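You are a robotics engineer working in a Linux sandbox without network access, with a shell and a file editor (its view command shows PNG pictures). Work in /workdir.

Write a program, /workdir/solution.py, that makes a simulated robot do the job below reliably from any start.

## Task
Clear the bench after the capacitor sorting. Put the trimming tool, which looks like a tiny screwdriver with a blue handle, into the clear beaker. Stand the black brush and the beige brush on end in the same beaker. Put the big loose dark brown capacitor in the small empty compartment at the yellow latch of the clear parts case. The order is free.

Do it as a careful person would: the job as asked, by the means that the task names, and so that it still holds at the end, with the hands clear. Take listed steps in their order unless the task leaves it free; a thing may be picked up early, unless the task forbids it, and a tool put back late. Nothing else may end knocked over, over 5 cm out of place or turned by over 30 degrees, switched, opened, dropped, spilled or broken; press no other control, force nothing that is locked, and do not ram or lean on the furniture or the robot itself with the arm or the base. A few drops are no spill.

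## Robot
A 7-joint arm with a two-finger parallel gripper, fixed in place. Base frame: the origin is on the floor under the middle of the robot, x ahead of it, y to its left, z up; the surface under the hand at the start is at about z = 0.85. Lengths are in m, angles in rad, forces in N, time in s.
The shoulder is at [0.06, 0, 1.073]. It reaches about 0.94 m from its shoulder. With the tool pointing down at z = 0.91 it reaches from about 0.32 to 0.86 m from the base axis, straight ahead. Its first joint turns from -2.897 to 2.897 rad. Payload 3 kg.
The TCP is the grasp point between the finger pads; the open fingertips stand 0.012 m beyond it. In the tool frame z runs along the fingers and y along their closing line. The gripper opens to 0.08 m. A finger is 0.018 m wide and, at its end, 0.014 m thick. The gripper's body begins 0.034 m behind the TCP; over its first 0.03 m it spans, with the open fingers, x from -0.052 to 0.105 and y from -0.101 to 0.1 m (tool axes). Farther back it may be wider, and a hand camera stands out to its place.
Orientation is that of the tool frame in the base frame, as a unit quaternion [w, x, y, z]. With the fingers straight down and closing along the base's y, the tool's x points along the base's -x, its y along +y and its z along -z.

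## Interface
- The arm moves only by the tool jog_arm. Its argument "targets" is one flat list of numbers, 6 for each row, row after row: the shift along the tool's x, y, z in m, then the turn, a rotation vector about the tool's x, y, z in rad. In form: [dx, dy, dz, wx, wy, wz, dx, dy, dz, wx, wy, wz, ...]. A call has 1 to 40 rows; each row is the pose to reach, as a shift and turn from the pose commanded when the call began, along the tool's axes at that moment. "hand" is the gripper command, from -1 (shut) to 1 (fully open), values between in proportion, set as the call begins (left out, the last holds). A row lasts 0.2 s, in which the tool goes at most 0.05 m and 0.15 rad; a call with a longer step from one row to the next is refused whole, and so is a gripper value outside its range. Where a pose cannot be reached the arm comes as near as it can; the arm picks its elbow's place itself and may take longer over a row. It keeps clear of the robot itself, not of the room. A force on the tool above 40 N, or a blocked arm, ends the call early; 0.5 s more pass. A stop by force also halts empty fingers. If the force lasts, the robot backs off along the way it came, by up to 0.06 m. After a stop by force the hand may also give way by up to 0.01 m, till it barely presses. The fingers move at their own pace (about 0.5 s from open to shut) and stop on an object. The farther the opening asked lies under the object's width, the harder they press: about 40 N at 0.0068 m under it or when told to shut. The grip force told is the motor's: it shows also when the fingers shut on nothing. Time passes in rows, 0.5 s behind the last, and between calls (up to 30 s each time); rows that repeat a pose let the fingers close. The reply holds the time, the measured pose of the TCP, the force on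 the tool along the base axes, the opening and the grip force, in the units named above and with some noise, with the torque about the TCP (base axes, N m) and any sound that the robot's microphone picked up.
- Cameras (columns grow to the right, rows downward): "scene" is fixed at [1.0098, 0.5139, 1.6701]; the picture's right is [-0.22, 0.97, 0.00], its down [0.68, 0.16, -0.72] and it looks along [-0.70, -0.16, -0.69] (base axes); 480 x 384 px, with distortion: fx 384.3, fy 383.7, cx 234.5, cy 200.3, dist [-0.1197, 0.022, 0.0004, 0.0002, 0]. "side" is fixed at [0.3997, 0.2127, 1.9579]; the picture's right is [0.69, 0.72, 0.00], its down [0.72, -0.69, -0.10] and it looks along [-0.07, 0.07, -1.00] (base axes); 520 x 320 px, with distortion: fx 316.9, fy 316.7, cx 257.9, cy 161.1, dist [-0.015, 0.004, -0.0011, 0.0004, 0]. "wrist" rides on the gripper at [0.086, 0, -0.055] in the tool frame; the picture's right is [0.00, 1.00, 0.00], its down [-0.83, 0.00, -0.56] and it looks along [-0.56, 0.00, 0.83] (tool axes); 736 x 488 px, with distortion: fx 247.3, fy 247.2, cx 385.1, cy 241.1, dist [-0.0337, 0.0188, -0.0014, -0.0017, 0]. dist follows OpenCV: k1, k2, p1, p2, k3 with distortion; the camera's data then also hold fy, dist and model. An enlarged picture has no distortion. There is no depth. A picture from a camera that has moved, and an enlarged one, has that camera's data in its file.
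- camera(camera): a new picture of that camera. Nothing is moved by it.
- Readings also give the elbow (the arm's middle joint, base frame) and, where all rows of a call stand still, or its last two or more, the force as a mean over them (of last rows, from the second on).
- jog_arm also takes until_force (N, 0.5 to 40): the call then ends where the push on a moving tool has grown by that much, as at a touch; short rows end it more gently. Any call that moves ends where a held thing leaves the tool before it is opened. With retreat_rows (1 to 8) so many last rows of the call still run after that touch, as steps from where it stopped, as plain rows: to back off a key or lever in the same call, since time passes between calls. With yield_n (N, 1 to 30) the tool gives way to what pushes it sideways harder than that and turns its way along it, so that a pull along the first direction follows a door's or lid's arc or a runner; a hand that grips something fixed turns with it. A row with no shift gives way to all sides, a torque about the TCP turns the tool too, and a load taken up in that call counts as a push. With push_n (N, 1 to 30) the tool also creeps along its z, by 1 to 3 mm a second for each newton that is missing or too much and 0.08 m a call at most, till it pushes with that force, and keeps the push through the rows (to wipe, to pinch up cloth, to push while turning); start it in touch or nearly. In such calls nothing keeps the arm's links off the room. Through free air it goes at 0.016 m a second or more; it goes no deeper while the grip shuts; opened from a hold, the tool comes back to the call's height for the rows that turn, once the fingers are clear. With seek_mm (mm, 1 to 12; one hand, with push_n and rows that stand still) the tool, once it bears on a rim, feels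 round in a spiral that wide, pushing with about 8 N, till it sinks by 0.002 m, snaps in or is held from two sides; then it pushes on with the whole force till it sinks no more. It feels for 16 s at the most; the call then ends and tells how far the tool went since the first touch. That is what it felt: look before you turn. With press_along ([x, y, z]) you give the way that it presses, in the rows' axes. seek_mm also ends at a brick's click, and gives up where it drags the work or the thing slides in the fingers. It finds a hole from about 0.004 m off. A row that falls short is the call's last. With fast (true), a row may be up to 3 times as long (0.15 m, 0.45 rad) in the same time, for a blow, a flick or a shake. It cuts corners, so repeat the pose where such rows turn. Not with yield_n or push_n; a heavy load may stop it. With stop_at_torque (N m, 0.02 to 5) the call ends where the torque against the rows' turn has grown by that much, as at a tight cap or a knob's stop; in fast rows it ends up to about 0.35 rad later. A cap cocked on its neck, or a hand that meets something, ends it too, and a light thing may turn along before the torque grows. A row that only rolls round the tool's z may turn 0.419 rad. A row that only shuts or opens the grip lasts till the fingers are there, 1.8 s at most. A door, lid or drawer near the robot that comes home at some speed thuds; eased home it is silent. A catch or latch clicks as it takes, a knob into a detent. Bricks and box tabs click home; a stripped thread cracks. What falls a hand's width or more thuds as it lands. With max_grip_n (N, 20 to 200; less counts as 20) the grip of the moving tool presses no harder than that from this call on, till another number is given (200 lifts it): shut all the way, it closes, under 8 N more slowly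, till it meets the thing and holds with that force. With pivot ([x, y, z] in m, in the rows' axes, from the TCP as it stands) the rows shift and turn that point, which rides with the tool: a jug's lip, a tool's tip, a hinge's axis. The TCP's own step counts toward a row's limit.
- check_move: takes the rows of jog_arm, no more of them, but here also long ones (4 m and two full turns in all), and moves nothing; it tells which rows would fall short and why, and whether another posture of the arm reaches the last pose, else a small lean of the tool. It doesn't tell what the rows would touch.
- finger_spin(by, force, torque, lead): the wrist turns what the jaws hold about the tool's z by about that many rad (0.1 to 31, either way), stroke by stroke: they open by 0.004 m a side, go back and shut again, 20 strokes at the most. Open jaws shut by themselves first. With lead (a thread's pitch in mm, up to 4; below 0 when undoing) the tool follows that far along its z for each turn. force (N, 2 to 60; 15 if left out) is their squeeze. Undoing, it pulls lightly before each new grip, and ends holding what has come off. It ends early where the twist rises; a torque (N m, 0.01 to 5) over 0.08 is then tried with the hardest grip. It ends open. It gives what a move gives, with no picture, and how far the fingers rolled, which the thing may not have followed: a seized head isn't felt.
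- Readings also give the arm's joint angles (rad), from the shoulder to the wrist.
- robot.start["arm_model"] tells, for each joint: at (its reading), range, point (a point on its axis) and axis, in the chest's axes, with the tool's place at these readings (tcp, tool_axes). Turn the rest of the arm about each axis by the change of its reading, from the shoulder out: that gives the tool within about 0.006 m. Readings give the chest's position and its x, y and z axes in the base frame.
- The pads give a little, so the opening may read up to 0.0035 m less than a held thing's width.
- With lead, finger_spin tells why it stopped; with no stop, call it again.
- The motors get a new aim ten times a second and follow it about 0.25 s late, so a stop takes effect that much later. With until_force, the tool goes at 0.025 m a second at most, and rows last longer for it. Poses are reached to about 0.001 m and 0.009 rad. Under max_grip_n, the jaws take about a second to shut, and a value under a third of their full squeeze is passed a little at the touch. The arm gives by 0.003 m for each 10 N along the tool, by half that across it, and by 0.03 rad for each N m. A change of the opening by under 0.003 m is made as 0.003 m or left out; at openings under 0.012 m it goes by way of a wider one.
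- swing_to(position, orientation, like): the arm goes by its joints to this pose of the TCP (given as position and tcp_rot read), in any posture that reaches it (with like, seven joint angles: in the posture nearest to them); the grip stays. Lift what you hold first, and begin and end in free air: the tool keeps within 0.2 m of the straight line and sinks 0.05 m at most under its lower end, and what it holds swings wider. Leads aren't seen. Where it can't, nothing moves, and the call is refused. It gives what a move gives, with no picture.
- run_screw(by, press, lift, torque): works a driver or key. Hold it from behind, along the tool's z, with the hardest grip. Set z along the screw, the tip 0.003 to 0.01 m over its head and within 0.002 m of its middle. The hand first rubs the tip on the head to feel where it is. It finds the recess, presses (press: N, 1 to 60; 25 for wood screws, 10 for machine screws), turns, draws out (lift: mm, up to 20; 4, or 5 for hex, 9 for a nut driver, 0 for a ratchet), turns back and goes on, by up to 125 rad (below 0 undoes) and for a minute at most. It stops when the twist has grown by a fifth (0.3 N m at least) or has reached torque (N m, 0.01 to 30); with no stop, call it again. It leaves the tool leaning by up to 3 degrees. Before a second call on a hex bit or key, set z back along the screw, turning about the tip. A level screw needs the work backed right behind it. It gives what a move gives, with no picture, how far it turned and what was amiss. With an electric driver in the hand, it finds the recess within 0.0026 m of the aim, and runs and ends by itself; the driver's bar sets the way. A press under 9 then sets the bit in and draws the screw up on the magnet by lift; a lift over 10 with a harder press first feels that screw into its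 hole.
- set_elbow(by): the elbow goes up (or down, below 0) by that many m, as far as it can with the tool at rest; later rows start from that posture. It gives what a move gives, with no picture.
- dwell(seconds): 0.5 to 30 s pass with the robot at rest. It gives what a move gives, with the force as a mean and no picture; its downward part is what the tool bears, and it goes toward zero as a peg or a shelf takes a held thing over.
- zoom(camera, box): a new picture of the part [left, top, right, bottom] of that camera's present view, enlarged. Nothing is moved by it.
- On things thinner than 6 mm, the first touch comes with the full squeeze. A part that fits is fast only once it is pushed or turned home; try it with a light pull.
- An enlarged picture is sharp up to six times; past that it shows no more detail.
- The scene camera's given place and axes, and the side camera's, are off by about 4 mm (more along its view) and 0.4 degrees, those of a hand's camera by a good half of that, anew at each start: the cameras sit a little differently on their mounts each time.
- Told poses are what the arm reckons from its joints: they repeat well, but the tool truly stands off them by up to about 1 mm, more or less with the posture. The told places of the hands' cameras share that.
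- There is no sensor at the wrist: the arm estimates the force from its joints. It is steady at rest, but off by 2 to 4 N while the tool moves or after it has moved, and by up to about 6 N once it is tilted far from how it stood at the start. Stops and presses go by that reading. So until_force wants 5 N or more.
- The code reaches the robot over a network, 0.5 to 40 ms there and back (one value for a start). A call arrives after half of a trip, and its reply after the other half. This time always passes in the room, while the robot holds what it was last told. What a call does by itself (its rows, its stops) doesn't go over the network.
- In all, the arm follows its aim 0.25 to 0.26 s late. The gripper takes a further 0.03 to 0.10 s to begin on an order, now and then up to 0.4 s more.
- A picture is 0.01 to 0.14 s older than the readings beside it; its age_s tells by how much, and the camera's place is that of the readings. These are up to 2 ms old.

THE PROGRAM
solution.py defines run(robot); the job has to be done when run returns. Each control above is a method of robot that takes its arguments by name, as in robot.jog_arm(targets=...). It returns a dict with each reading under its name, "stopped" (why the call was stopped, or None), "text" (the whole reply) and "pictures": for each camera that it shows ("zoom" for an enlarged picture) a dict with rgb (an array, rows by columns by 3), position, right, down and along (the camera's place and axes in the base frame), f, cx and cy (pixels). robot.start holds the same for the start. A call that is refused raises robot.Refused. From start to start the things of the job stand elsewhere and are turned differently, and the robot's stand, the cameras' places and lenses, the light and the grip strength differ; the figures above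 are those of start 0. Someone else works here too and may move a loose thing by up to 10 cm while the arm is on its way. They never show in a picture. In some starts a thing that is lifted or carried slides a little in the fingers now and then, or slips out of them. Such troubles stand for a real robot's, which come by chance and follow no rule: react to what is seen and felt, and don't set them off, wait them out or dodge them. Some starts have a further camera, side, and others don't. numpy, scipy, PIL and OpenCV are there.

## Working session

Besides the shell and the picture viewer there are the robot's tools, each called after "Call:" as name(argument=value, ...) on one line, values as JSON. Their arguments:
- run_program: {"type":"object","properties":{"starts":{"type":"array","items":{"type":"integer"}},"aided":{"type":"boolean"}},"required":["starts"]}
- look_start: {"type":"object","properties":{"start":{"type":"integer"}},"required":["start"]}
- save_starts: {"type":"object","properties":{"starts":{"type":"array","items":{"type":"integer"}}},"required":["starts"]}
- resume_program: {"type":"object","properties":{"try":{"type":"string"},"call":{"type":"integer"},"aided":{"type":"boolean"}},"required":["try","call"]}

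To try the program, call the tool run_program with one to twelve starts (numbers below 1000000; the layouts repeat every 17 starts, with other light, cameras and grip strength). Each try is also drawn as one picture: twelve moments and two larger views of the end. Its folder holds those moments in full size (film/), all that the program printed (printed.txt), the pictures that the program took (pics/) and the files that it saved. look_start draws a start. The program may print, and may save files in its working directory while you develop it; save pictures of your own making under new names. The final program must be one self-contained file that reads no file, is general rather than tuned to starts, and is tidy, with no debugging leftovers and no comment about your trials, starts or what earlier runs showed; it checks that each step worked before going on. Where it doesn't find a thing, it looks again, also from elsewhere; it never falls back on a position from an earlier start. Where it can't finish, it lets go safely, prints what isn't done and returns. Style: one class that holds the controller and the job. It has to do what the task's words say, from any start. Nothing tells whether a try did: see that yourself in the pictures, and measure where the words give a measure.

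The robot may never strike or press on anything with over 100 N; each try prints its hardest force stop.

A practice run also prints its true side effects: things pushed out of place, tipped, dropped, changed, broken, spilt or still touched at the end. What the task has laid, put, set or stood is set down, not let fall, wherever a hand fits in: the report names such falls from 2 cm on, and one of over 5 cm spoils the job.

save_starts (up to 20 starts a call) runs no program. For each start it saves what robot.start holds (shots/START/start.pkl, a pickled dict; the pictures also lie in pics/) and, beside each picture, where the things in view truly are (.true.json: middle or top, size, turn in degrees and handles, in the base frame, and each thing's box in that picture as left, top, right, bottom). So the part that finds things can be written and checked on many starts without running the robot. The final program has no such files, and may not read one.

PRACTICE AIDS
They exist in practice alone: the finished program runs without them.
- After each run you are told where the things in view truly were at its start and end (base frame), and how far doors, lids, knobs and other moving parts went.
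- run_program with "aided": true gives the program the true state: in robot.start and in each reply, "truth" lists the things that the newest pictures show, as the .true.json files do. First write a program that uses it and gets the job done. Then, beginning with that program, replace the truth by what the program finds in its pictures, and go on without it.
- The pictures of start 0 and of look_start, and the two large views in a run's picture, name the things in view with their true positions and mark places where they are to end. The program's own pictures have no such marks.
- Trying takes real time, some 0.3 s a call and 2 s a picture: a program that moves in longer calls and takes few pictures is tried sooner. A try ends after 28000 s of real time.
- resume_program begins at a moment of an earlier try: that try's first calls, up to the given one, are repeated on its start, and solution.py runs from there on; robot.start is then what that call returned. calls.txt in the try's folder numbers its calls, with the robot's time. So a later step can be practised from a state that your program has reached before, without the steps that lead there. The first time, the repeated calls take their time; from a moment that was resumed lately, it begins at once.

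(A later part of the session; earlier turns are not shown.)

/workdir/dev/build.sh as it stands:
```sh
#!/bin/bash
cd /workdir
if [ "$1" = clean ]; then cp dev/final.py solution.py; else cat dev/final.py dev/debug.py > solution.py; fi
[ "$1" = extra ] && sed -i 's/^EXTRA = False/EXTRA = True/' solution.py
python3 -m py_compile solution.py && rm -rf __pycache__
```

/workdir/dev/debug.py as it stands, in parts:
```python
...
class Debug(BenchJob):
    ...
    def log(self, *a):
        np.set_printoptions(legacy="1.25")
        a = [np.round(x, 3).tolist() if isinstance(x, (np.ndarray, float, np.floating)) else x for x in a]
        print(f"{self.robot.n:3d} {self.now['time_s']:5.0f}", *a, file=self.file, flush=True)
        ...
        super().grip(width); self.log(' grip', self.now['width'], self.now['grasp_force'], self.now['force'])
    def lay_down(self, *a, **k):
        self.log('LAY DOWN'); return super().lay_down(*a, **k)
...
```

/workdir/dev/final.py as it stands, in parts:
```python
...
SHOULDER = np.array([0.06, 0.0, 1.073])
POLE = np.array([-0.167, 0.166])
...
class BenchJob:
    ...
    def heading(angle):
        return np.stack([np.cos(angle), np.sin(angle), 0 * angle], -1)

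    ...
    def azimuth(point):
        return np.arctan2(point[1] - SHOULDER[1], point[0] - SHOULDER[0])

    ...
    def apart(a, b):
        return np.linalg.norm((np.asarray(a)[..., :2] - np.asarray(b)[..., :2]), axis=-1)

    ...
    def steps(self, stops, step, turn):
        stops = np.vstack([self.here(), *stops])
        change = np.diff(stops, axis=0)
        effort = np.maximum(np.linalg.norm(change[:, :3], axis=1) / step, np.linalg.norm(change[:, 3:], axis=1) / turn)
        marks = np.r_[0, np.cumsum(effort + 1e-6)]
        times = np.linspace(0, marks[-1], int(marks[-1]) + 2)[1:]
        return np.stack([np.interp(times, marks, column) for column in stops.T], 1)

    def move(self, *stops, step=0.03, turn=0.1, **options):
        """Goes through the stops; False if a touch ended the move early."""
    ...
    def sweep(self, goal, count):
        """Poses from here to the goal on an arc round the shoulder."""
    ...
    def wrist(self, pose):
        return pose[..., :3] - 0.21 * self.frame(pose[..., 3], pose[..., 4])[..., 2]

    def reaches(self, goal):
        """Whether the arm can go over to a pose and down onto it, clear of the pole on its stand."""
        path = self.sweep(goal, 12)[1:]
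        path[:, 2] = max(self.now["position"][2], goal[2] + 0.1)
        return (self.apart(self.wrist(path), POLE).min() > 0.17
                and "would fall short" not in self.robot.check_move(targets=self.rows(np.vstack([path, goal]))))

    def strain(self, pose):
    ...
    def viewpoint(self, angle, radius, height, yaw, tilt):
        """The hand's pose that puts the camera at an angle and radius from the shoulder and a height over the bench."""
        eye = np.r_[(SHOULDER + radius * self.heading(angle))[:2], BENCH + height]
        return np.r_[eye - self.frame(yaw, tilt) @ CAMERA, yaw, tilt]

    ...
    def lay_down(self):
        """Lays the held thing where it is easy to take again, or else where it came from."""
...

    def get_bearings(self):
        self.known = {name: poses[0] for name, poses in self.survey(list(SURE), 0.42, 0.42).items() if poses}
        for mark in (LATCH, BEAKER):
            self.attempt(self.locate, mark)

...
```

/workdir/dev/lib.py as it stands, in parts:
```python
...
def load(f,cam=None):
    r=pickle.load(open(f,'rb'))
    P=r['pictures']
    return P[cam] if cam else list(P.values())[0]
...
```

Call:
run_program(starts=[122], aided=true)

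```text
start 122: the program ran to its end; ended at 3 s after 12 calls; force stops 0; side effects: none; picture: runs/025_start122/film.png
truly, at the start (base frame, m): trimming tool middle [-0.03, 0.576, 0.854], turned 166.0 degrees; lab beaker middle [0.24, 0.274, 0.897], turned 118.0 degrees; board brush middle [0.096, 0.442, 0.855], turned -180.0 degrees; flux brush middle [0.319, 0.352, 0.855], turned -25.0 degrees; 4700 microfarad radial capacitor middle [0.073, 0.664, 0.859], turned -64.0 degrees; empty latch compartment top [0.374, 0.713, 0.852], turned -60.0 degrees
truly, at the end (base frame, m): trimming tool middle [-0.03, 0.576, 0.854], turned 166.0 degrees; lab beaker middle [0.24, 0.274, 0.897], turned 118.0 degrees; board brush middle [0.096, 0.442, 0.855], turned -180.0 degrees; flux brush middle [0.319, 0.352, 0.855], turned -25.0 degrees; 4700 microfarad radial capacitor middle [0.073, 0.664, 0.859], turned -64.0 degrees; empty latch compartment top [0.374, 0.713, 0.852], turned -60.0 degrees
goal [-3.56657959e-03  4.89246672e-01  1.19901078e+00  4.84159265e+00
  2.00000000e-01] [-0.1407      0.3854      1.2651      3.14159265 -0.        ]
would fall short: row 6, 7, 8, 9, 10, 11, 12, 13, 14 (row 6: the arm would meet the robot's body; short by 0.012 m and 0.122 rad; another posture of the arm reaches the last pose)
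1.7 would fall short: row 1 (row 1: the arm would meet the robot's body; short by 0.118 m and 1.082 rad; another posture of the arm reaches the last pose)
1.15 would fall short: row 1 (row 1: the arm would meet the robot's body; short by 0.351 m and 0.995 rad; another posture of the arm reaches the last pose)
0.6 would fall short: row 1 (row 1: the arm would meet the robot's body; short by 0.561 m and 0.576 rad; another posture of the arm reaches the last pose)
[0.1, 0, 0, 0, 0] would fall short: row 1 (row 1: the arm would meet the robot's body; short by 0.04 m and 0.0 rad; another posture of the arm reaches the last pose)
[0, 0.1, 0, 0, 0] would fall short: row 1 (row 1: the arm would meet the robot's body; short by 0.011 m and 0.0 rad; another posture of the arm reaches the last pose)
[0, 0, 0.1, 0, 0] would fall short: row 1 (row 1: the arm would meet the robot's body; short by 0.067 m and 0.0 rad; no clear posture reaches the last pose from here; it does with the tool turned by [0.0, -0.262, 0.0] rad about the base axes)
[0, 0, -0.1, 0, 0] every row is in reach
[-0.1, 0, 0, 0, 0] every row is in reach
refused it found no way there; nothing moved
jog | None [-0.0973, 0.428, 1.2418] [-0.1, -1.38, 0.8, 1.83, 1.13, 2.29, 0.38] [-0.232, 0.088, 1.19] [0.2, 0.5, -2.4]
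     ["out of reach, approached as far as the arm can: row 6 (row 6: the arm would meet the robot's body; short by 0.012 m and 0.122 rad)"]
```

Call:
save_starts(starts=[200,201,202,203,204,205,206,207,208,209,210,211,212,213,214,215,216,217,218,219])

```text
shots/200: start.pkl, pics/000_scene.true.json, pics/000_wrist.true.json, pics/000_side.true.json
shots/201: start.pkl, pics/000_scene.true.json, pics/000_wrist.true.json, pics/000_side.true.json
shots/202: start.pkl, pics/000_scene.true.json, pics/000_wrist.true.json, pics/000_side.true.json
shots/203: start.pkl, pics/000_scene.true.json, pics/000_wrist.true.json, pics/000_side.true.json
shots/204: start.pkl, pics/000_scene.true.json, pics/000_wrist.true.json, pics/000_side.true.json
shots/205: start.pkl, pics/000_scene.true.json, pics/000_wrist.true.json, pics/000_side.true.json
shots/206: start.pkl, pics/000_scene.true.json, pics/000_wrist.true.json, pics/000_side.true.json
shots/207: start.pkl, pics/000_scene.true.json, pics/000_wrist.true.json, pics/000_side.true.json
shots/208: start.pkl, pics/000_scene.true.json, pics/000_wrist.true.json, pics/000_side.true.json
shots/209: start.pkl, pics/000_scene.true.json, pics/000_wrist.true.json, pics/000_side.true.json
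shots/210: start.pkl, pics/000_scene.true.json, pics/000_wrist.true.json, pics/000_side.true.json
shots/211: start.pkl, pics/000_scene.true.json, pics/000_wrist.true.json, pics/000_side.true.json
shots/212: start.pkl, pics/000_scene.true.json, pics/000_wrist.true.json, pics/000_side.true.json
shots/213: start.pkl, pics/000_scene.true.json, pics/000_wrist.true.json, pics/000_side.true.json
shots/214: start.pkl, pics/000_scene.true.json, pics/000_wrist.true.json, pics/000_side.true.json
shots/215: start.pkl, pics/000_scene.true.json, pics/000_wrist.true.json, pics/000_side.true.json
shots/216: start.pkl, pics/000_scene.true.json, pics/000_wrist.true.json, pics/000_side.true.json
shots/217: start.pkl, pics/000_scene.true.json, pics/000_wrist.true.json, pics/000_side.true.json
shots/218: start.pkl, pics/000_scene.true.json, pics/000_wrist.true.json, pics/000_side.true.json
shots/219: start.pkl, pics/000_scene.true.json, pics/000_wrist.true.json, pics/000_side.true.json
```

Call:
save_starts(starts=[139,156,173,190,224,241,258,275,292,309,326,343,360,377,394,411,428,445,462,479])

```text
shots/139: start.pkl, pics/000_scene.true.json, pics/000_wrist.true.json, pics/000_side.true.json
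shots/156: start.pkl, pics/000_scene.true.json, pics/000_wrist.true.json, pics/000_side.true.json
shots/173: start.pkl, pics/000_scene.true.json, pics/000_wrist.true.json, pics/000_side.true.json
shots/190: start.pkl, pics/000_scene.true.json, pics/000_wrist.true.json, pics/000_side.true.json
shots/224: start.pkl, pics/000_scene.true.json, pics/000_wrist.true.json, pics/000_side.true.json
shots/241: start.pkl, pics/000_scene.true.json, pics/000_wrist.true.json, pics/000_side.true.json
shots/258: start.pkl, pics/000_scene.true.json, pics/000_wrist.true.json, pics/000_side.true.json
shots/275: start.pkl, pics/000_scene.true.json, pics/000_wrist.true.json, pics/000_side.true.json
shots/292: start.pkl, pics/000_scene.true.json, pics/000_wrist.true.json, pics/000_side.true.json
shots/309: start.pkl, pics/000_scene.true.json, pics/000_wrist.true.json, pics/000_side.true.json
shots/326: start.pkl, pics/000_scene.true.json, pics/000_wrist.true.json, pics/000_side.true.json
shots/343: start.pkl, pics/000_scene.true.json, pics/000_wrist.true.json, pics/000_side.true.json
shots/360: start.pkl, pics/000_scene.true.json, pics/000_wrist.true.json, pics/000_side.true.json
shots/377: start.pkl, pics/000_scene.true.json, pics/000_wrist.true.json, pics/000_side.true.json
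shots/394: start.pkl, pics/000_scene.true.json, pics/000_wrist.true.json, pics/000_side.true.json
shots/411: start.pkl, pics/000_scene.true.json, pics/000_wrist.true.json, pics/000_side.true.json
shots/428: start.pkl, pics/000_scene.true.json, pics/000_wrist.true.json, pics/000_side.true.json
shots/445: start.pkl, pics/000_scene.true.json, pics/000_wrist.true.json, pics/000_side.true.json
shots/462: start.pkl, pics/000_scene.true.json, pics/000_wrist.true.json, pics/000_side.true.json
shots/479: start.pkl, pics/000_scene.true.json, pics/000_wrist.true.json, pics/000_side.true.json
```

Call:
save_starts(starts=[220,221,222,223,225,226,227,228,229,230,231,232,233,234,235,236,237,238,239,240])

```text
shots/220: start.pkl, pics/000_scene.true.json, pics/000_wrist.true.json, pics/000_side.true.json
shots/221: start.pkl, pics/000_scene.true.json, pics/000_wrist.true.json, pics/000_side.true.json
shots/222: start.pkl, pics/000_scene.true.json, pics/000_wrist.true.json, pics/000_side.true.json
shots/223: start.pkl, pics/000_scene.true.json, pics/000_wrist.true.json, pics/000_side.true.json
shots/225: start.pkl, pics/000_scene.true.json, pics/000_wrist.true.json, pics/000_side.true.json
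shots/226: start.pkl, pics/000_scene.true.json, pics/000_wrist.true.json, pics/000_side.true.json
shots/227: start.pkl, pics/000_scene.true.json, pics/000_wrist.true.json, pics/000_side.true.json
shots/228: start.pkl, pics/000_scene.true.json, pics/000_wrist.true.json, pics/000_side.true.json
shots/229: start.pkl, pics/000_scene.true.json, pics/000_wrist.true.json, pics/000_side.true.json
shots/230: start.pkl, pics/000_scene.true.json, pics/000_wrist.true.json, pics/000_side.true.json
shots/231: start.pkl, pics/000_scene.true.json, pics/000_wrist.true.json, pics/000_side.true.json
shots/232: start.pkl, pics/000_scene.true.json, pics/000_wrist.true.json, pics/000_side.true.json
shots/233: start.pkl, pics/000_scene.true.json, pics/000_wrist.true.json, pics/000_side.true.json
shots/234: start.pkl, pics/000_scene.true.json, pics/000_wrist.true.json, pics/000_side.true.json
shots/235: start.pkl, pics/000_scene.true.json, pics/000_wrist.true.json, pics/000_side.true.json
shots/236: start.pkl, pics/000_scene.true.json, pics/000_wrist.true.json, pics/000_side.true.json
shots/237: start.pkl, pics/000_scene.true.json, pics/000_wrist.true.json, pics/000_side.true.json
shots/238: start.pkl, pics/000_scene.true.json, pics/000_wrist.true.json, pics/000_side.true.json
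shots/239: start.pkl, pics/000_scene.true.json, pics/000_wrist.true.json, pics/000_side.true.json
shots/240: start.pkl, pics/000_scene.true.json, pics/000_wrist.true.json, pics/000_side.true.json
```

```bash
cd /workdir && cat > dev/starts.py <<'EOF'
import pickle,glob,numpy as np
R=[]
for f in glob.glob('/workdir/shots/*/start.pkl'):
    r=pickle.load(open(f,'rb')); s=int(f.split('/')[-2]); p=np.array(r['position'])
    e=np.array(r['elbow']); w=np.array(r['arm_model']['point'][4])+r['chest position']
    d=(w-e)[:2]; d/=np.linalg.norm(d); off=np.cross(np.r_[d,0],np.r_[np.array([-0.167,0.166])-e[:2],0])[2]
    R.append((off,s,s%17,np.round(p,2).tolist(),round(float(np.arctan2(p[1],p[0]-0.06)),2),np.round(r['joint angles'],2).tolist()))
R.sort(); print(len(R))
for r in R[:14]: print(round(r[0],3),*r[1:])
print('x',min(r[3][0] for r in R),max(r[3][0] for r in R),'y',min(r[3][1] for r in R),max(r[3][1] for r in R),'z',min(r[3][2] for r in R),max(r[3][2] for r in R))
print(np.sort([r[4] for r in R])[-15:])
EOF
python3 dev/starts.py
```

```text
79
0.027 394 3 [-0.16, 0.38, 1.27] 2.1 [0.79, -0.73, 0.86, 1.92, 0.54, 1.72, 1.6]
0.03 428 3 [-0.14, 0.38, 1.27] 2.06 [0.73, -0.76, 0.87, 1.92, 0.56, 1.74, 1.54]
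0.03 122 3 [-0.14, 0.39, 1.27] 2.05 [0.7, -0.78, 0.87, 1.92, 0.58, 1.75, 1.51]
0.047 445 3 [-0.17, 0.37, 1.21] 2.13 [1.16, -0.56, 0.75, 2.09, 0.37, 1.49, 1.8]
0.091 228 7 [0.43, -0.13, 1.17] -0.34 [-0.29, -0.53, -0.04, 2.34, -0.02, 1.33, -0.32]
0.094 9 9 [0.39, -0.14, 1.22] -0.38 [-0.27, -0.62, -0.08, 2.29, -0.05, 1.48, -0.34]
0.127 1 1 [-0.02, 0.46, 1.2] 1.75 [0.76, -0.46, 0.81, 2.06, 0.33, 1.42, 1.46]
0.129 224 3 [-0.12, 0.47, 1.16] 1.94 [1.36, -0.22, 0.54, 2.06, 0.12, 1.28, 1.85]
0.131 233 12 [-0.01, 0.45, 1.22] 1.73 [0.76, -0.48, 0.77, 2.02, 0.33, 1.49, 1.44]
0.135 206 2 [-0.06, 0.49, 1.22] 1.82 [0.78, -0.29, 0.9, 1.88, 0.23, 1.45, 1.63]
0.135 14 14 [-0.09, 0.43, 1.25] 1.9 [1.37, -0.35, 0.43, 1.94, 0.14, 1.52, 1.77]
0.136 2 2 [-0.13, 0.49, 1.18] 1.95 [1.37, -0.15, 0.53, 1.92, 0.08, 1.35, 1.89]
0.142 343 3 [0.0, 0.44, 1.26] 1.7 [0.8, -0.48, 0.68, 1.94, 0.3, 1.59, 1.43]
0.146 223 2 [-0.04, 0.4, 1.17] 1.81 [1.29, -0.51, 0.43, 2.28, 0.21, 1.34, 1.62]
x -0.17 0.53 y -0.14 0.54 z 1.16 1.27
[1.75 1.76 1.77 1.77 1.78 1.79 1.81 1.82 1.9  1.94 1.95 2.05 2.06 2.1
 2.13]
```

```bash
cd /workdir && cat dev/final.py > solution.py; cat >> solution.py <<'EOF'


def run(robot):
    import re
    J = BenchJob(robot)
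    f = open('log.txt', 'w')
    def P(*a): print(*a, file=f, flush=True)
    here = J.here(); az0 = J.azimuth(here); off = here[3] - az0
    def polar(az, r, z, turn=None, tilt=0.0):
        return np.r_[(SHOULDER + r * J.heading(az))[:2], z, az + (off if turn is None else turn), tilt]
    def check(rows):
        t = robot.check_move(targets=J.rows(np.array(rows)))['text']
        m = re.search(r'\(row (\d+): (.*?); short by ([\d.]+) m and ([\d.]+)', t)
        return 'OK' if not m else f'{m[1]}:{m[2][-12:]}:{m[3]}:{m[4]}'
    goal = J.viewpoint(1.7, 0.42, 0.42, 1.7 + np.pi, 0.2)
    P('direct', check(J.steps(J.sweep(goal, 41), 0.04, 0.13)))
    for z in (1.15, 1.22, 1.3):
        for out in (2.7, 3.0, 3.4):
            res = []
            for r_in in (0.02, 0.06, 0.1, 0.15):
                rows = [polar(a, 0.43, z) for a in np.linspace(az0, out, 4)[1:]] + [polar(out, r_in, z)]
                rows += [polar(a, r_in, z) for a in np.linspace(out, 1.1, 7)[1:]] + [polar(1.1, 0.45, z)]
                res.append(check(rows))
            P(z, out, res)
    for z in (1.0, 1.07, 1.14, 1.2):
        res = []
        for r in (0.35, 0.45, 0.55, 0.65):
            res.append(check([polar(az0, r, z), polar(1.6, r, z), polar(1.1, r, z)]))
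        P('low', z, res)
EOF
```

```text
(no output)
```

Call:
run_program(starts=[122,394,445], aided=true)

```text
start 122: the program ran to its end; ended at 1 s after 53 calls; force stops 0; side effects: none; picture: runs/029_start122/film.png
truly, at the start (base frame, m): trimming tool middle [-0.03, 0.576, 0.854], turned 166.0 degrees; lab beaker middle [0.24, 0.274, 0.897], turned 118.0 degrees; board brush middle [0.096, 0.442, 0.855], turned -180.0 degrees; flux brush middle [0.319, 0.352, 0.855], turned -25.0 degrees; 4700 microfarad radial capacitor middle [0.073, 0.664, 0.859], turned -64.0 degrees; empty latch compartment top [0.374, 0.713, 0.852], turned -60.0 degrees
truly, at the end (base frame, m): trimming tool middle [-0.03, 0.576, 0.854], turned 166.0 degrees; lab beaker middle [0.24, 0.274, 0.897], turned 118.0 degrees; board brush middle [0.096, 0.442, 0.855], turned -180.0 degrees; flux brush middle [0.319, 0.352, 0.855], turned -25.0 degrees; 4700 microfarad radial capacitor middle [0.073, 0.664, 0.859], turned -64.0 degrees; empty latch compartment top [0.374, 0.713, 0.852], turned -60.0 degrees

start 394: the program ran to its end; ended at 0 s after 53 calls; force stops 0; side effects: none; picture: runs/029_start394/film.png
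truly, at the start (base frame, m): trimming tool middle [-0.03, 0.576, 0.854], turned 166.0 degrees; lab beaker middle [0.24, 0.274, 0.897], turned 118.0 degrees; board brush middle [0.097, 0.442, 0.855], turned -180.0 degrees; flux brush middle [0.32, 0.352, 0.855], turned -25.0 degrees; 4700 microfarad radial capacitor middle [0.073, 0.664, 0.859], turned -64.0 degrees; empty latch compartment top [0.374, 0.713, 0.852], turned -60.0 degrees
truly, at the end (base frame, m): trimming tool middle [-0.03, 0.576, 0.854], turned 166.0 degrees; lab beaker middle [0.24, 0.274, 0.897], turned 118.0 degrees; board brush middle [0.097, 0.442, 0.855], turned -180.0 degrees; flux brush middle [0.32, 0.352, 0.855], turned -25.0 degrees; 4700 microfarad radial capacitor middle [0.073, 0.664, 0.859], turned -64.0 degrees; empty latch compartment top [0.374, 0.713, 0.852], turned -60.0 degrees

start 445: the program ran to its end; ended at 0 s after 53 calls; force stops 0; side effects: none; picture: runs/029_start445/film.png
truly, at the start (base frame, m): trimming tool middle [-0.03, 0.576, 0.854], turned 166.0 degrees; lab beaker middle [0.24, 0.274, 0.897], turned 118.0 degrees; board brush middle [0.097, 0.442, 0.855], turned -180.0 degrees; flux brush middle [0.32, 0.352, 0.855], turned -25.0 degrees; 4700 microfarad radial capacitor middle [0.073, 0.664, 0.859], turned -64.0 degrees; empty latch compartment top [0.374, 0.713, 0.852], turned -60.0 degrees
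truly, at the end (base frame, m): trimming tool middle [-0.03, 0.576, 0.854], turned 166.0 degrees; lab beaker middle [0.24, 0.274, 0.897], turned 118.0 degrees; board brush middle [0.097, 0.442, 0.855], turned -180.0 degrees; flux brush middle [0.32, 0.352, 0.855], turned -25.0 degrees; 4700 microfarad radial capacitor middle [0.073, 0.664, 0.859], turned -64.0 degrees; empty latch compartment top [0.374, 0.713, 0.852], turned -60.0 degrees
```

```bash
cd /workdir && for d in $(ls -d runs/* | tail -3); do echo == $d; cat $d/log.txt; done
```

```text
== runs/029_start122
direct 6:robot's body:0.012:0.122
1.15 2.7 ["4:robot's body:0.315:0.0", "4:robot's body:0.275:0.0", "4:robot's body:0.234:0.0", "4:robot's body:0.184:0.0"]
1.15 3.0 ["4:robot's body:0.098:0.0", "4:robot's body:0.058:0.0", "4:robot's body:0.018:0.0", 'OK']
1.15 3.4 ["4:robot's body:0.112:0.0", "4:robot's body:0.068:0.0", "4:robot's body:0.032:0.0", 'OK']
1.22 2.7 ["4:robot's body:0.315:0.0", "4:robot's body:0.275:0.0", "4:robot's body:0.234:0.0", "4:robot's body:0.184:0.0"]
1.22 3.0 ['OK', 'OK', 'OK', 'OK']
1.22 3.4 ['OK', 'OK', 'OK', 'OK']
1.3 2.7 ["4:robot's body:0.315:0.0", "4:robot's body:0.275:0.0", "4:robot's body:0.234:0.0", "4:robot's body:0.184:0.0"]
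1.3 3.0 ['OK', 'OK', "7:robot's body:0.004:0.035", "5:robot's body:0.029:0.192"]
1.3 3.4 ['OK', 'OK', "8:robot's body:0.017:0.175", "6:robot's body:0.036:0.227"]
low 1.0 ["1:robot's body:0.062:0.0", "2:robot's body:0.109:0.244", "2:robot's body:0.069:0.122", "2:robot's body:0.253:0.401"]
low 1.07 ["1:robot's body:0.048:0.0", "2:robot's body:0.111:0.244", "2:robot's body:0.085:0.157", "1:robot's body:0.011:0.0"]
low 1.14 ["1:robot's body:0.037:0.0", "2:robot's body:0.091:0.192", "2:robot's body:0.104:0.192", "1:robot's body:0.042:0.0"]
low 1.2 ["1:robot's body:0.027:0.0", "2:robot's body:0.101:0.227", "2:robot's body:0.154:0.297", "1:robot's body:0.055:0.0"]
== runs/029_start394
direct 6:robot's body:0.006:0.052
1.15 2.7 ["4:robot's body:0.318:0.0", "4:robot's body:0.278:0.0", "4:robot's body:0.237:0.0", "4:robot's body:0.187:0.0"]
1.15 3.0 ["4:robot's body:0.098:0.0", "4:robot's body:0.056:0.0", "4:robot's body:0.024:0.0", 'OK']
1.15 3.4 ["4:robot's body:0.114:0.0", "4:robot's body:0.066:0.0", "4:robot's body:0.032:0.0", 'OK']
1.22 2.7 ["4:robot's body:0.318:0.0", "4:robot's body:0.278:0.0", "4:robot's body:0.237:0.0", "4:robot's body:0.187:0.0"]
1.22 3.0 ['OK', 'OK', 'OK', 'OK']
1.22 3.4 ['OK', 'OK', 'OK', 'OK']
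1.3 2.7 ["4:robot's body:0.318:0.0", "4:robot's body:0.278:0.0", "4:robot's body:0.237:0.0", "4:robot's body:0.187:0.0"]
1.3 3.0 ['OK', 'OK', 'OK', "5:robot's body:0.027:0.175"]
1.3 3.4 ['OK', 'OK', "8:robot's body:0.006:0.07", "6:robot's body:0.033:0.209"]
low 1.0 ["1:robot's body:0.117:0.0", "2:robot's body:0.122:0.262", "2:robot's body:0.068:0.122", "2:robot's body:0.241:0.367"]
low 1.07 ["1:robot's body:0.09:0.0", "2:robot's body:0.121:0.262", "2:robot's body:0.089:0.175", "2:robot's body:0.285:0.454"]
low 1.14 ["1:robot's body:0.066:0.0", "2:robot's body:0.121:0.262", "2:robot's body:0.109:0.209", "1:robot's body:0.025:0.0"]
low 1.2 ["1:robot's body:0.044:0.0", "2:robot's body:0.108:0.244", "2:robot's body:0.158:0.279", "1:robot's body:0.043:0.0"]
== runs/029_start445
direct 8:robot's body:0.008:0.052
1.15 2.7 ["4:robot's body:0.315:0.0", "4:robot's body:0.275:0.0", "4:robot's body:0.234:0.0", "4:robot's body:0.184:0.0"]
1.15 3.0 ["4:robot's body:0.098:0.0", "4:robot's body:0.058:0.0", "4:robot's body:0.018:0.0", 'OK']
1.15 3.4 ["4:robot's body:0.112:0.0", "4:robot's body:0.069:0.0", "4:robot's body:0.032:0.0", 'OK']
1.22 2.7 ["4:robot's body:0.315:0.0", "4:robot's body:0.275:0.0", "4:robot's body:0.234:0.0", "4:robot's body:0.184:0.0"]
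1.22 3.0 ['OK', 'OK', 'OK', 'OK']
1.22 3.4 ['OK', 'OK', 'OK', 'OK']
1.3 2.7 ["1:robot's body:0.098:0.157", "1:robot's body:0.098:0.157", "1:robot's body:0.098:0.157", "1:robot's body:0.098:0.157"]
1.3 3.0 ["1:robot's body:0.123:0.227", "1:robot's body:0.123:0.227", "1:robot's body:0.123:0.227", "1:robot's body:0.123:0.227"]
1.3 3.4 ["1:robot's body:0.162:0.349", "1:robot's body:0.162:0.349", "1:robot's body:0.162:0.349", "1:robot's body:0.162:0.349"]
low 1.0 ["1:robot's body:0.102:0.0", "2:robot's body:0.119:0.262", "2:robot's body:0.07:0.122", "2:robot's body:0.221:0.332"]
low 1.07 ["1:robot's body:0.073:0.0", "2:robot's body:0.076:0.175", "2:robot's body:0.08:0.14", "2:robot's body:0.268:0.419"]
low 1.14 ["1:robot's body:0.048:0.0", "2:robot's body:0.071:0.157", "2:robot's body:0.101:0.175", "1:robot's body:0.008:0.0"]
low 1.2 ["1:robot's body:0.034:0.0", "2:robot's body:0.105:0.227", "2:robot's body:0.154:0.279", "1:robot's body:0.028:0.0"]
```

```bash
cd /workdir && python3 - <<'EOF'
p='dev/final.py'; s=open(p).read()
def rep(a,b):
    global s
    assert s.count(a)==1,(a,s.count(a)); s=s.replace(a,b)
rep('''    def reaches(self, goal):
''','''    def passes(self, path):
        return "would fall short" not in self.robot.check_move(targets=self.rows(path))

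    def reaches(self, goal):
''')
rep('''        return (self.apart(self.wrist(path), POLE).min() > 0.17
                and "would fall short" not in self.robot.check_move(targets=self.rows(np.vstack([path, goal]))))
''','''        return self.apart(self.wrist(path), POLE).min() > 0.17 and self.passes(np.vstack([path, goal]))

    def leave_pole(self):
        """Brings the hand from beside the pole over the bench; if the forearm lies behind the pole, by way of the gap
        between pole and shoulder."""
        here = self.here()
        begin = self.azimuth(here)
        first = (begin, self.apart(here, SHOULDER))
        routes = [[first, (1.5, 0.47)]]
        routes += [[first, (3.1, 0.43), (3.1, tucked), (1.1, tucked), (1.1, 0.47)] for tucked in (0.09, 0.14, 0.04)]
        for route, height in itertools.product(routes, (1.22, 1.18)):
            angles, radii = np.vstack([np.linspace(a, b, 9)[1:] for a, b in zip(route, route[1:])]).T
            places = SHOULDER + radii[:, None] * self.heading(angles)
            path = np.c_[places[:, :2], np.full(len(places), height), here[3] + angles - begin, 0 * angles]
            if self.passes(path) and self.move(*path):
                return
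        raise RuntimeError("the arm does not get past the pole")
''')
rep('''    def get_bearings(self):
''','''    def get_bearings(self):
        if self.azimuth(self.now["position"]) > 1.8:
            self.leave_pole()
''')
open(p,'w').write(s)
d=open('dev/debug.py').read()
if 'leave_pole' not in d:
    d=d.replace("    def lay_down(self, *a, **k):","    def leave_pole(self):\n        super().leave_pole(); self.log('LEFT POLE', self.here(), np.round(self.now['joint angles'], 2), self.now['elbow'])\n    def lay_down(self, *a, **k):")
    open('dev/debug.py','w').write(d)
EOF
dev/build.sh
```

```text
(no output)
```

Call:
run_program(starts=[122,394,428,445,224,206], aided=true)

```text
start 122: the program ran to its end; ended at 208 s after 117 calls; force stops 0; side effects: none; picture: runs/030_start122/film.png
truly, at the start (base frame, m): trimming tool middle [-0.03, 0.576, 0.854], turned 166.0 degrees; lab beaker middle [0.24, 0.274, 0.897], turned 118.0 degrees; board brush middle [0.096, 0.442, 0.855], turned -180.0 degrees; flux brush middle [0.319, 0.352, 0.855], turned -25.0 degrees; 4700 microfarad radial capacitor middle [0.073, 0.664, 0.859], turned -64.0 degrees; empty latch compartment top [0.374, 0.713, 0.852], turned -60.0 degrees
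truly, at the end (base frame, m): trimming tool middle [0.22, 0.27, 0.894], turned 15.0 degrees; lab beaker middle [0.24, 0.274, 0.897], turned 118.0 degrees; board brush middle [0.229, 0.287, 0.917], turned 167.0 degrees; flux brush middle [0.242, 0.286, 0.916], turned 116.0 degrees; 4700 microfarad radial capacitor middle [0.373, 0.714, 0.861], turned -59.0 degrees; empty latch compartment top [0.374, 0.713, 0.852], turned -60.0 degrees; case latch middle [0.334, 0.689, 0.907], slid to 0.0 (shut 0.012, open 0.0); 22 microfarad axial capacitor middle [0.315, 0.763, 0.874], turned -42.0 degrees; 47 microfarad 25 volt radial capacitor middle [0.328, 0.74, 0.864], turned -47.0 degrees; film capacitor middle [0.283, 0.682, 0.861], turned 168.0 degrees; 470 microfarad 25 volt radial capacitor middle [0.317, 0.759, 0.866], turned -131.0 degrees; bead capacitor middle [0.341, 0.745, 0.864], turned -12.0 degrees; film capacitor middle [0.313, 0.662, 0.861], turned -135.0 degrees; film capacitor middle [0.306, 0.705, 0.854], turned 131.0 degrees; 22 microfarad radial capacitor middle [0.349, 0.762, 0.869], turned 12.0 degrees; film capacitor middle [0.331, 0.684, 0.855], turned 121.0 degrees
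truly, parts that move: fan switch slides from 0 (shut) to 14 (open) mm: 0 at the start, 0 to 0 on the way, 0 at the end; alcohol pump dish slides from 0 (shut) to 7 (open) mm: -0 at the start, -0 to -0 on the way, -0 at the end; case latch slides from 12 (shut) to 0 (open) mm: 0 at the start, 0 to 0 on the way, 0 at the end
Putting away the trimming tool.
Putting away the black brush.
Putting away the beige brush.
Putting away the capacitor.
The bench is cleared.

start 394: the program ran to its end; ended at 237 s after 144 calls; force stops 0; side effects: none; picture: runs/030_start394/film.png
truly, at the start (base frame, m): trimming tool middle [-0.03, 0.576, 0.854], turned 166.0 degrees; lab beaker middle [0.24, 0.274, 0.897], turned 118.0 degrees; board brush middle [0.097, 0.442, 0.855], turned -180.0 degrees; flux brush middle [0.32, 0.352, 0.855], turned -25.0 degrees; 4700 microfarad radial capacitor middle [0.073, 0.664, 0.859], turned -64.0 degrees; empty latch compartment top [0.374, 0.713, 0.852], turned -60.0 degrees
truly, at the end (base frame, m): trimming tool middle [0.221, 0.275, 0.894], turned -1.0 degrees; lab beaker middle [0.24, 0.274, 0.897], turned 118.0 degrees; board brush middle [0.234, 0.287, 0.915], turned 160.0 degrees; flux brush middle [0.235, 0.273, 0.917], turned 127.0 degrees; 4700 microfarad radial capacitor middle [0.376, 0.711, 0.861], turned -59.0 degrees; empty latch compartment top [0.374, 0.713, 0.852], turned -60.0 degrees; case latch middle [0.334, 0.689, 0.907], slid to 0.0 (shut 0.012, open 0.0); 22 microfarad axial capacitor middle [0.315, 0.763, 0.874], turned -42.0 degrees; 47 microfarad 25 volt radial capacitor middle [0.329, 0.74, 0.864], turned -47.0 degrees; 470 microfarad 25 volt radial capacitor middle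 [0.317, 0.759, 0.866], turned -131.0 degrees; film capacitor middle [0.283, 0.681, 0.861], turned 168.0 degrees; bead capacitor middle [0.342, 0.745, 0.864], turned -12.0 degrees; film capacitor middle [0.313, 0.662, 0.861], turned -135.0 degrees; film capacitor middle [0.307, 0.705, 0.854], turned 131.0 degrees; 22 microfarad radial capacitor middle [0.349, 0.762, 0.869], turned 12.0 degrees; film capacitor middle [0.296, 0.691, 0.854], turned -48.0 degrees
truly, parts that move: fan switch slides from 0 (shut) to 14 (open) mm: 0 at the start, 0 to 0 on the way, 0 at the end; alcohol pump dish slides from 0 (shut) to 7 (open) mm: -0 at the start, -0 to -0 on the way, -0 at the end; case latch slides from 12 (shut) to 0 (open) mm: 0 at the start, 0 to 0 on the way, 0 at the end
Putting away the trimming tool.
Putting away the black brush.
Trouble: it slipped from the fingers.
Putting away the black brush.
Putting away the beige brush.
Putting away the capacitor.
The bench is cleared.

start 428: the program ran to its end; ended at 213 s after 117 calls; force stops 0; side effects: none; picture: runs/030_start428/film.png
truly, at the start (base frame, m): trimming tool middle [-0.03, 0.576, 0.854], turned 166.0 degrees; lab beaker middle [0.24, 0.274, 0.897], turned 118.0 degrees; board brush middle [0.096, 0.442, 0.855], turned -180.0 degrees; flux brush middle [0.319, 0.352, 0.855], turned -25.0 degrees; 4700 microfarad radial capacitor middle [0.073, 0.664, 0.859], turned -64.0 degrees; empty latch compartment top [0.374, 0.713, 0.852], turned -60.0 degrees
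truly, at the end (base frame, m): trimming tool middle [0.223, 0.272, 0.894], turned 8.0 degrees; lab beaker middle [0.24, 0.274, 0.897], turned 118.0 degrees; board brush middle [0.232, 0.28, 0.913], turned 163.0 degrees; flux brush middle [0.237, 0.258, 0.92], turned -67.0 degrees; 4700 microfarad radial capacitor middle [0.373, 0.716, 0.861], turned -59.0 degrees; empty latch compartment top [0.374, 0.713, 0.852], turned -60.0 degrees; case latch middle [0.334, 0.689, 0.907], slid to 0.0 (shut 0.012, open 0.0); 22 microfarad axial capacitor middle [0.315, 0.763, 0.874], turned -42.0 degrees; 47 microfarad 25 volt radial capacitor middle [0.328, 0.74, 0.864], turned -47.0 degrees; film capacitor middle [0.283, 0.682, 0.861], turned 168.0 degrees; 470 microfarad 25 volt radial capacitor middle [0.317, 0.759, 0.866], turned -131.0 degrees; bead capacitor middle [0.341, 0.745, 0.864], turned -12.0 degrees; film capacitor middle [0.313, 0.662, 0.861], turned -135.0 degrees; film capacitor middle [0.306, 0.705, 0.854], turned 131.0 degrees; 22 microfarad radial capacitor middle [0.349, 0.762, 0.869], turned 12.0 degrees; film capacitor middle [0.331, 0.684, 0.855], turned 121.0 degrees
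truly, parts that move: fan switch slides from 0 (shut) to 14 (open) mm: 0 at the start, 0 to 0 on the way, 0 at the end; alcohol pump dish slides from 0 (shut) to 7 (open) mm: -0 at the start, -0 to -0 on the way, -0 at the end; case latch slides from 12 (shut) to 0 (open) mm: 0 at the start, 0 to 0 on the way, 0 at the end
Putting away the trimming tool.
Putting away the black brush.
Putting away the beige brush.
Putting away the capacitor.
The bench is cleared.

start 445: the program ran to its end; ended at 208 s after 117 calls; force stops 0; side effects: none; picture: runs/030_start445/film.png
truly, at the start (base frame, m): trimming tool middle [-0.03, 0.576, 0.854], turned 166.0 degrees; lab beaker middle [0.24, 0.274, 0.897], turned 118.0 degrees; board brush middle [0.097, 0.442, 0.855], turned -180.0 degrees; flux brush middle [0.32, 0.352, 0.855], turned -25.0 degrees; 4700 microfarad radial capacitor middle [0.073, 0.664, 0.859], turned -64.0 degrees; empty latch compartment top [0.374, 0.713, 0.852], turned -60.0 degrees
truly, at the end (base frame, m): trimming tool middle [0.223, 0.271, 0.894], turned 20.0 degrees; lab beaker middle [0.24, 0.274, 0.897], turned 118.0 degrees; board brush middle [0.226, 0.283, 0.917], turned 164.0 degrees; flux brush middle [0.24, 0.284, 0.915], turned 121.0 degrees; 4700 microfarad radial capacitor middle [0.372, 0.718, 0.861], turned -59.0 degrees; empty latch compartment top [0.374, 0.713, 0.852], turned -60.0 degrees; case latch middle [0.334, 0.689, 0.907], slid to 0.0 (shut 0.012, open 0.0); 22 microfarad axial capacitor middle [0.315, 0.763, 0.874], turned -42.0 degrees; 47 microfarad 25 volt radial capacitor middle [0.329, 0.74, 0.864], turned -47.0 degrees; film capacitor middle [0.283, 0.681, 0.861],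 turned 168.0 degrees; 470 microfarad 25 volt radial capacitor middle [0.317, 0.759, 0.866], turned -131.0 degrees; bead capacitor middle [0.342, 0.745, 0.864], turned -12.0 degrees; film capacitor middle [0.313, 0.662, 0.861], turned -135.0 degrees; film capacitor middle [0.307, 0.705, 0.854], turned 131.0 degrees; 22 microfarad radial capacitor middle [0.349, 0.762, 0.869], turned 12.0 degrees; film capacitor middle [0.331, 0.684, 0.855], turned 121.0 degrees
truly, parts that move: fan switch slides from 0 (shut) to 14 (open) mm: 0 at the start, 0 to 0 on the way, 0 at the end; alcohol pump dish slides from 0 (shut) to 7 (open) mm: -0 at the start, -0 to -0 on the way, -0 at the end; case latch slides from 12 (shut) to 0 (open) mm: 0 at the start, 0 to 0 on the way, 0 at the end
Putting away the trimming tool.
Putting away the black brush.
Putting away the beige brush.
Putting away the capacitor.
The bench is cleared.

start 224: the program ran to its end; ended at 198 s after 114 calls; force stops 0; side effects: none; picture: runs/030_start224/film.png
truly, at the start (base frame, m): trimming tool middle [-0.03, 0.576, 0.854], turned 166.0 degrees; lab beaker middle [0.24, 0.274, 0.897], turned 118.0 degrees; board brush middle [0.096, 0.442, 0.855], turned -180.0 degrees; flux brush middle [0.319, 0.352, 0.855], turned -25.0 degrees; 4700 microfarad radial capacitor middle [0.073, 0.664, 0.859], turned -64.0 degrees; empty latch compartment top [0.374, 0.713, 0.852], turned -60.0 degrees; 1000 microfarad axial capacitor middle [0.086, 0.726, 0.857], turned 18.0 degrees
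truly, at the end (base frame, m): trimming tool middle [0.241, 0.278, 0.883], turned 118.0 degrees; lab beaker middle [0.24, 0.274, 0.897], turned 118.0 degrees; board brush middle [0.224, 0.272, 0.92], turned -56.0 degrees; flux brush middle [0.247, 0.294, 0.92], turned -19.0 degrees; 4700 microfarad radial capacitor middle [0.372, 0.717, 0.861], turned -59.0 degrees; empty latch compartment top [0.374, 0.713, 0.852], turned -60.0 degrees; case latch middle [0.334, 0.689, 0.907], slid to 0.0 (shut 0.012, open 0.0); 22 microfarad axial capacitor middle [0.315, 0.763, 0.874], turned -42.0 degrees; 47 microfarad 25 volt radial capacitor middle [0.328, 0.74, 0.864], turned -47.0 degrees; film capacitor middle [0.283, 0.682, 0.861], turned 168.0 degrees; 470 microfarad 25 volt radial capacitor middle [0.317, 0.759, 0.866], turned -131.0 degrees; bead capacitor middle [0.341, 0.745, 0.864], turned -12.0 degrees; film capacitor middle [0.313, 0.662, 0.861], turned -135.0 degrees; film capacitor middle [0.306, 0.705, 0.854], turned 131.0 degrees; 22 microfarad radial capacitor middle [0.349, 0.762, 0.869], turned 12.0 degrees; film capacitor middle [0.296, 0.691, 0.854], turned -47.0 degrees
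truly, parts that move: fan switch slides from 0 (shut) to 14 (open) mm: 0 at the start, 0 to 0 on the way, 0 at the end; alcohol pump dish slides from 0 (shut) to 7 (open) mm: -0 at the start, -0 to -0 on the way, -0 at the end; case latch slides from 12 (shut) to 0 (open) mm: 0 at the start, 0 to 0 on the way, 0 at the end
Putting away the trimming tool.
Putting away the black brush.
Putting away the beige brush.
Putting away the capacitor.
The bench is cleared.

start 206: the program ran to its end; ended at 190 s after 115 calls; force stops 0; side effects: none; picture: runs/030_start206/film.png
truly, at the start (base frame, m): trimming tool middle [0.224, 0.518, 0.854], turned -82.0 degrees; lab beaker middle [0.292, 0.31, 0.897], turned 109.0 degrees; board brush middle [0.166, 0.578, 0.855], turned -137.0 degrees; flux brush middle [0.419, 0.271, 0.855], turned 13.0 degrees; 4700 microfarad radial capacitor middle [0.097, 0.597, 0.859], turned 132.0 degrees; empty latch compartment top [0.409, 0.678, 0.852], turned -60.0 degrees; 1000 microfarad axial capacitor middle [0.122, 0.691, 0.857], turned 18.0 degrees
truly, at the end (base frame, m): trimming tool middle [0.289, 0.317, 0.885], turned -171.0 degrees; lab beaker middle [0.292, 0.31, 0.897], turned 109.0 degrees; board brush middle [0.277, 0.304, 0.92], turned -73.0 degrees; flux brush middle [0.302, 0.296, 0.92], turned -85.0 degrees; 4700 microfarad radial capacitor middle [0.406, 0.684, 0.861], turned 117.0 degrees; empty latch compartment top [0.409, 0.678, 0.852], turned -60.0 degrees; case latch middle [0.369, 0.654, 0.907], slid to 0.0 (shut 0.012, open 0.0); 22 microfarad axial capacitor middle [0.35, 0.727, 0.874], turned -42.0 degrees; 47 microfarad 25 volt radial capacitor middle [0.364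, 0.704, 0.864], turned -47.0 degrees; 470 microfarad 25 volt radial capacitor middle [0.352, 0.723, 0.866], turned -131.0 degrees; bead capacitor middle [0.377, 0.71, 0.864], turned -12.0 degrees; film capacitor middle [0.318, 0.646, 0.861], turned 168.0 degrees; 22 microfarad radial capacitor middle [0.384, 0.727, 0.869], turned 12.0 degrees; film capacitor middle [0.342, 0.67, 0.854], turned 131.0 degrees; film capacitor middle [0.348, 0.627, 0.861], turned -135.0 degrees; 22 microfarad radial capacitor middle [0.362, 0.73, 0.866], turned -57.0 degrees
truly, parts that move: alcohol pump dish slides from 0 (shut) to 7 (open) mm: -0 at the start, -0 to -0 on the way, -0 at the end; fan switch slides from 0 (shut) to 14 (open) mm: 0 at the start, 0 to 0 on the way, 0 at the end; case latch slides from 12 (shut) to 0 (open) mm: 0 at the start, 0 to 0 on the way, 0 at the end
Putting away the trimming tool.
Putting away the black brush.
Putting away the beige brush.
Putting away the capacitor.
The bench is cleared.
```

```bash
cd /workdir && for d in runs/030*; do echo == $d; grep -E "POLE|short:|TROUBLE|survey" $d/log.txt | cut -c1-220 | head -8; grep sink $d/log.txt | head -2 | cut -c1-200; done
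```

```text
== runs/030_start122
  1     0    short: row 4, 5, 6, 7, 8 (row 4: the arm would meet the robot's body; short by 0.031 m and 0.07 rad; another posture of the arm reaches the last pose)
  2     0    short: row 4, 5, 6, 7, 8 (row 4: the arm would meet the robot's body; short by 0.01 m and 0.017 rad; another posture of the arm reaches the last pose)
  5    13 LEFT POLE [0.272, 0.42, 1.223, 2.195, -0.001] [0.58, -0.32, 0.45, 1.98, 0.14, 1.45, 1.93] [0.0179, 0.0151, 1.3959]
 15    26 survey {'trimming tool': [0.49, 0.38], 'black brush': [0.77, 0.38], 'beige brush': [0.76, 0.31], 'capacitor': [0.63, 0.56, 0.53], 'beaker': [0.64], 'latch': [0.74]} [5.112, 0.942, -5.039]
 27    55  sink [-0.0, 0.568, 0.866, 2.904, 0.7] short 0.2 q [1.0, 0.4, 0.5, 2.2, 0.9, 0.6, 1.0] F [-1.6, 1.1, 0.1]
 35    75  sink [0.24, 0.274, 0.943, 6.538, -0.567] short -0.1 q [1.2, -0.2, -0.4, 2.6, 0.3, 1.2, -2.7] F [-0.8, 1.9, -0.6]
== runs/030_start206
  2     2 LEFT POLE [0.094, 0.469, 1.22, 2.822, -0.001] [0.66, -0.39, 0.7, 1.99, 0.25, 1.47, 1.61] [-0.02, 0.0051, 1.3901]
 12    15 survey {'trimming tool': [0.57, 0.41, 0.36], 'black brush': [0.79, 0.41], 'beige brush': [0.81], 'capacitor': [0.74, 0.59, 0.57], 'beaker': [0.9, 0.27], 'latch': [0.8, 0.41, 0.36]} [-2.788, -2.405, -0.684]
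 24    42  sink [0.22, 0.545, 0.866, 4.854, 0.42] short 0.5 q [0.9, 0.6, 0.5, 1.8, -0.4, 1.3, -0.1] F [0.2, -0.2, -0.1]
 33    58  sink [0.294, 0.309, 0.947, 5.573, -0.852] short -0.2 q [0.7, -0.1, -0.1, 2.6, 0.9, 1.1, -2.5] F [1.2, -1.0, -0.3]
== runs/030_start224
  2     3 LEFT POLE [0.094, 0.468, 1.22, 2.696, 0.006] [1.41, -0.29, 0.08, 2.0, 0.03, 1.43, 1.92] [0.0519, -0.01, 1.3992]
 12    15 survey {'trimming tool': [0.58, 0.41], 'black brush': [0.85, 0.49, 0.39], 'beige brush': [0.82], 'capacitor': [0.74, 0.56, 0.55], 'beaker': [0.77, 0.28], 'latch': [0.75, 0.36]} [0.285, 0.709, -0.339]
 24    45  sink [0.002, 0.569, 0.866, 2.891, 0.7] short -0.1 q [1.5, 0.4, 0.1, 2.2, 1.1, 0.7, 0.9] F [1.8, -0.3, 0.3]
 32    63  sink [0.24, 0.276, 0.943, 5.939, -0.58] short 0.2 q [1.8, -0.6, -1.1, 2.8, -0.0, 0.9, -2.0] F [0.6, -1.4, 0.9]
== runs/030_start394
  1     0    short: row 4, 5, 6, 7, 8 (row 4: the arm would meet the robot's body; short by 0.031 m and 0.07 rad; another posture of the arm reaches the last pose)
  2     0    short: row 4, 5, 6, 7, 8 (row 4: the arm would meet the robot's body; short by 0.007 m and 0.017 rad; another posture of the arm reaches the last pose)
  5    13 LEFT POLE [0.274, 0.419, 1.222, 2.143, 0.003] [0.39, -0.36, 0.59, 1.99, 0.2, 1.45, 1.93] [0.0001, 0.0249, 1.393]
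 15    26 survey {'trimming tool': [0.52, 0.39], 'black brush': [0.82, 0.4], 'beige brush': [0.79], 'capacitor': [0.7, 0.56, 0.55], 'beaker': [0.75], 'latch': [0.76]} [0.205, 1.193, -0.65]
 56   104 TROUBLE put_away RuntimeError('it slipped from the fingers') [0.064, 0.44, 0.966, 6.311, 0.698] [0.8, -0.1, 1.0, 2.5, -0.7, 1.0, -0.9]
 27    55  sink [0.002, 0.568, 0.866, 2.899, 0.7] short 0.2 q [0.9, 0.5, 0.6, 2.2, 0.8, 0.6, 1.0] F [0.8, 0.3, 2.0]
 35    74  sink [0.239, 0.275, 0.943, 6.234, -0.573] short -0.2 q [1.1, -0.2, -0.3, 2.7, 0.4, 1.1, -2.5] F [-0.3, 0.7, 1.3]
== runs/030_start428
  1     0    short: row 3, 4, 5, 6, 7, 8 (row 3: the arm would meet the robot's body; short by 0.009 m and 0.017 rad; another posture of the arm reaches the last pose)
  2     0    short: row 4, 5, 6, 7, 8 (row 4: the arm would meet the robot's body; short by 0.02 m and 0.052 rad; another posture of the arm reaches the last pose)
  5    13 LEFT POLE [0.273, 0.42, 1.22, 2.187, 0.001] [0.45, -0.34, 0.55, 1.99, 0.18, 1.44, 1.9] [0.006, 0.0221, 1.394]
 15    26 survey {'trimming tool': [0.56, 0.42, 0.38], 'black brush': [0.82, 0.53, 0.44], 'beige brush': [0.83], 'capacitor': [0.78, 0.55, 0.49], 'beaker': [0.8], 'latch': [0.76]} [-0.798, -0.736, 3.798]
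 27    57  sink [0.003, 0.569, 0.866, 2.887, 0.7] short 0.0 q [1.0, 0.5, 0.6, 2.2, 0.8, 0.6, 1.0] F [0.9, -1.4, 2.8]
 35    76  sink [0.241, 0.275, 0.943, 6.536, -0.571] short 0.1 q [1.1, -0.2, -0.3, 2.6, 0.3, 1.2, -2.7] F [1.3, -2.0, 3.0]
== runs/030_start445
  1     0    short: row 4, 5, 6, 7, 8 (row 4: the arm would meet the robot's body; short by 0.024 m and 0.052 rad; another posture of the arm reaches the last pose)
  2     0    short: row 5, 6, 7, 8 (row 5: the arm would meet the robot's body; short by 0.035 m and 0.07 rad; another posture of the arm reaches the last pose)
  5    14 LEFT POLE [0.272, 0.419, 1.222, 2.113, 0.002] [0.38, -0.36, 0.61, 1.99, 0.2, 1.45, 1.96] [-0.0008, 0.0261, 1.3929]
 15    27 survey {'trimming tool': [0.51, 0.4, 0.36], 'black brush': [0.8, 0.41], 'beige brush': [0.8], 'capacitor': [0.69, 0.56, 0.5], 'beaker': [0.68], 'latch': [0.75]} [0.324, -0.185, -2.316]
 27    56  sink [0.001, 0.568, 0.866, 2.892, 0.7] short 0.3 q [0.9, 0.5, 0.7, 2.2, 0.8, 0.6, 1.1] F [0.5, 0.8, 3.3]
 35    76  sink [0.241, 0.276, 0.943, 6.538, -0.575] short 0.2 q [1.1, -0.2, -0.2, 2.6, 0.3, 1.2, -2.7] F [0.2, 2.7, 1.7]
```

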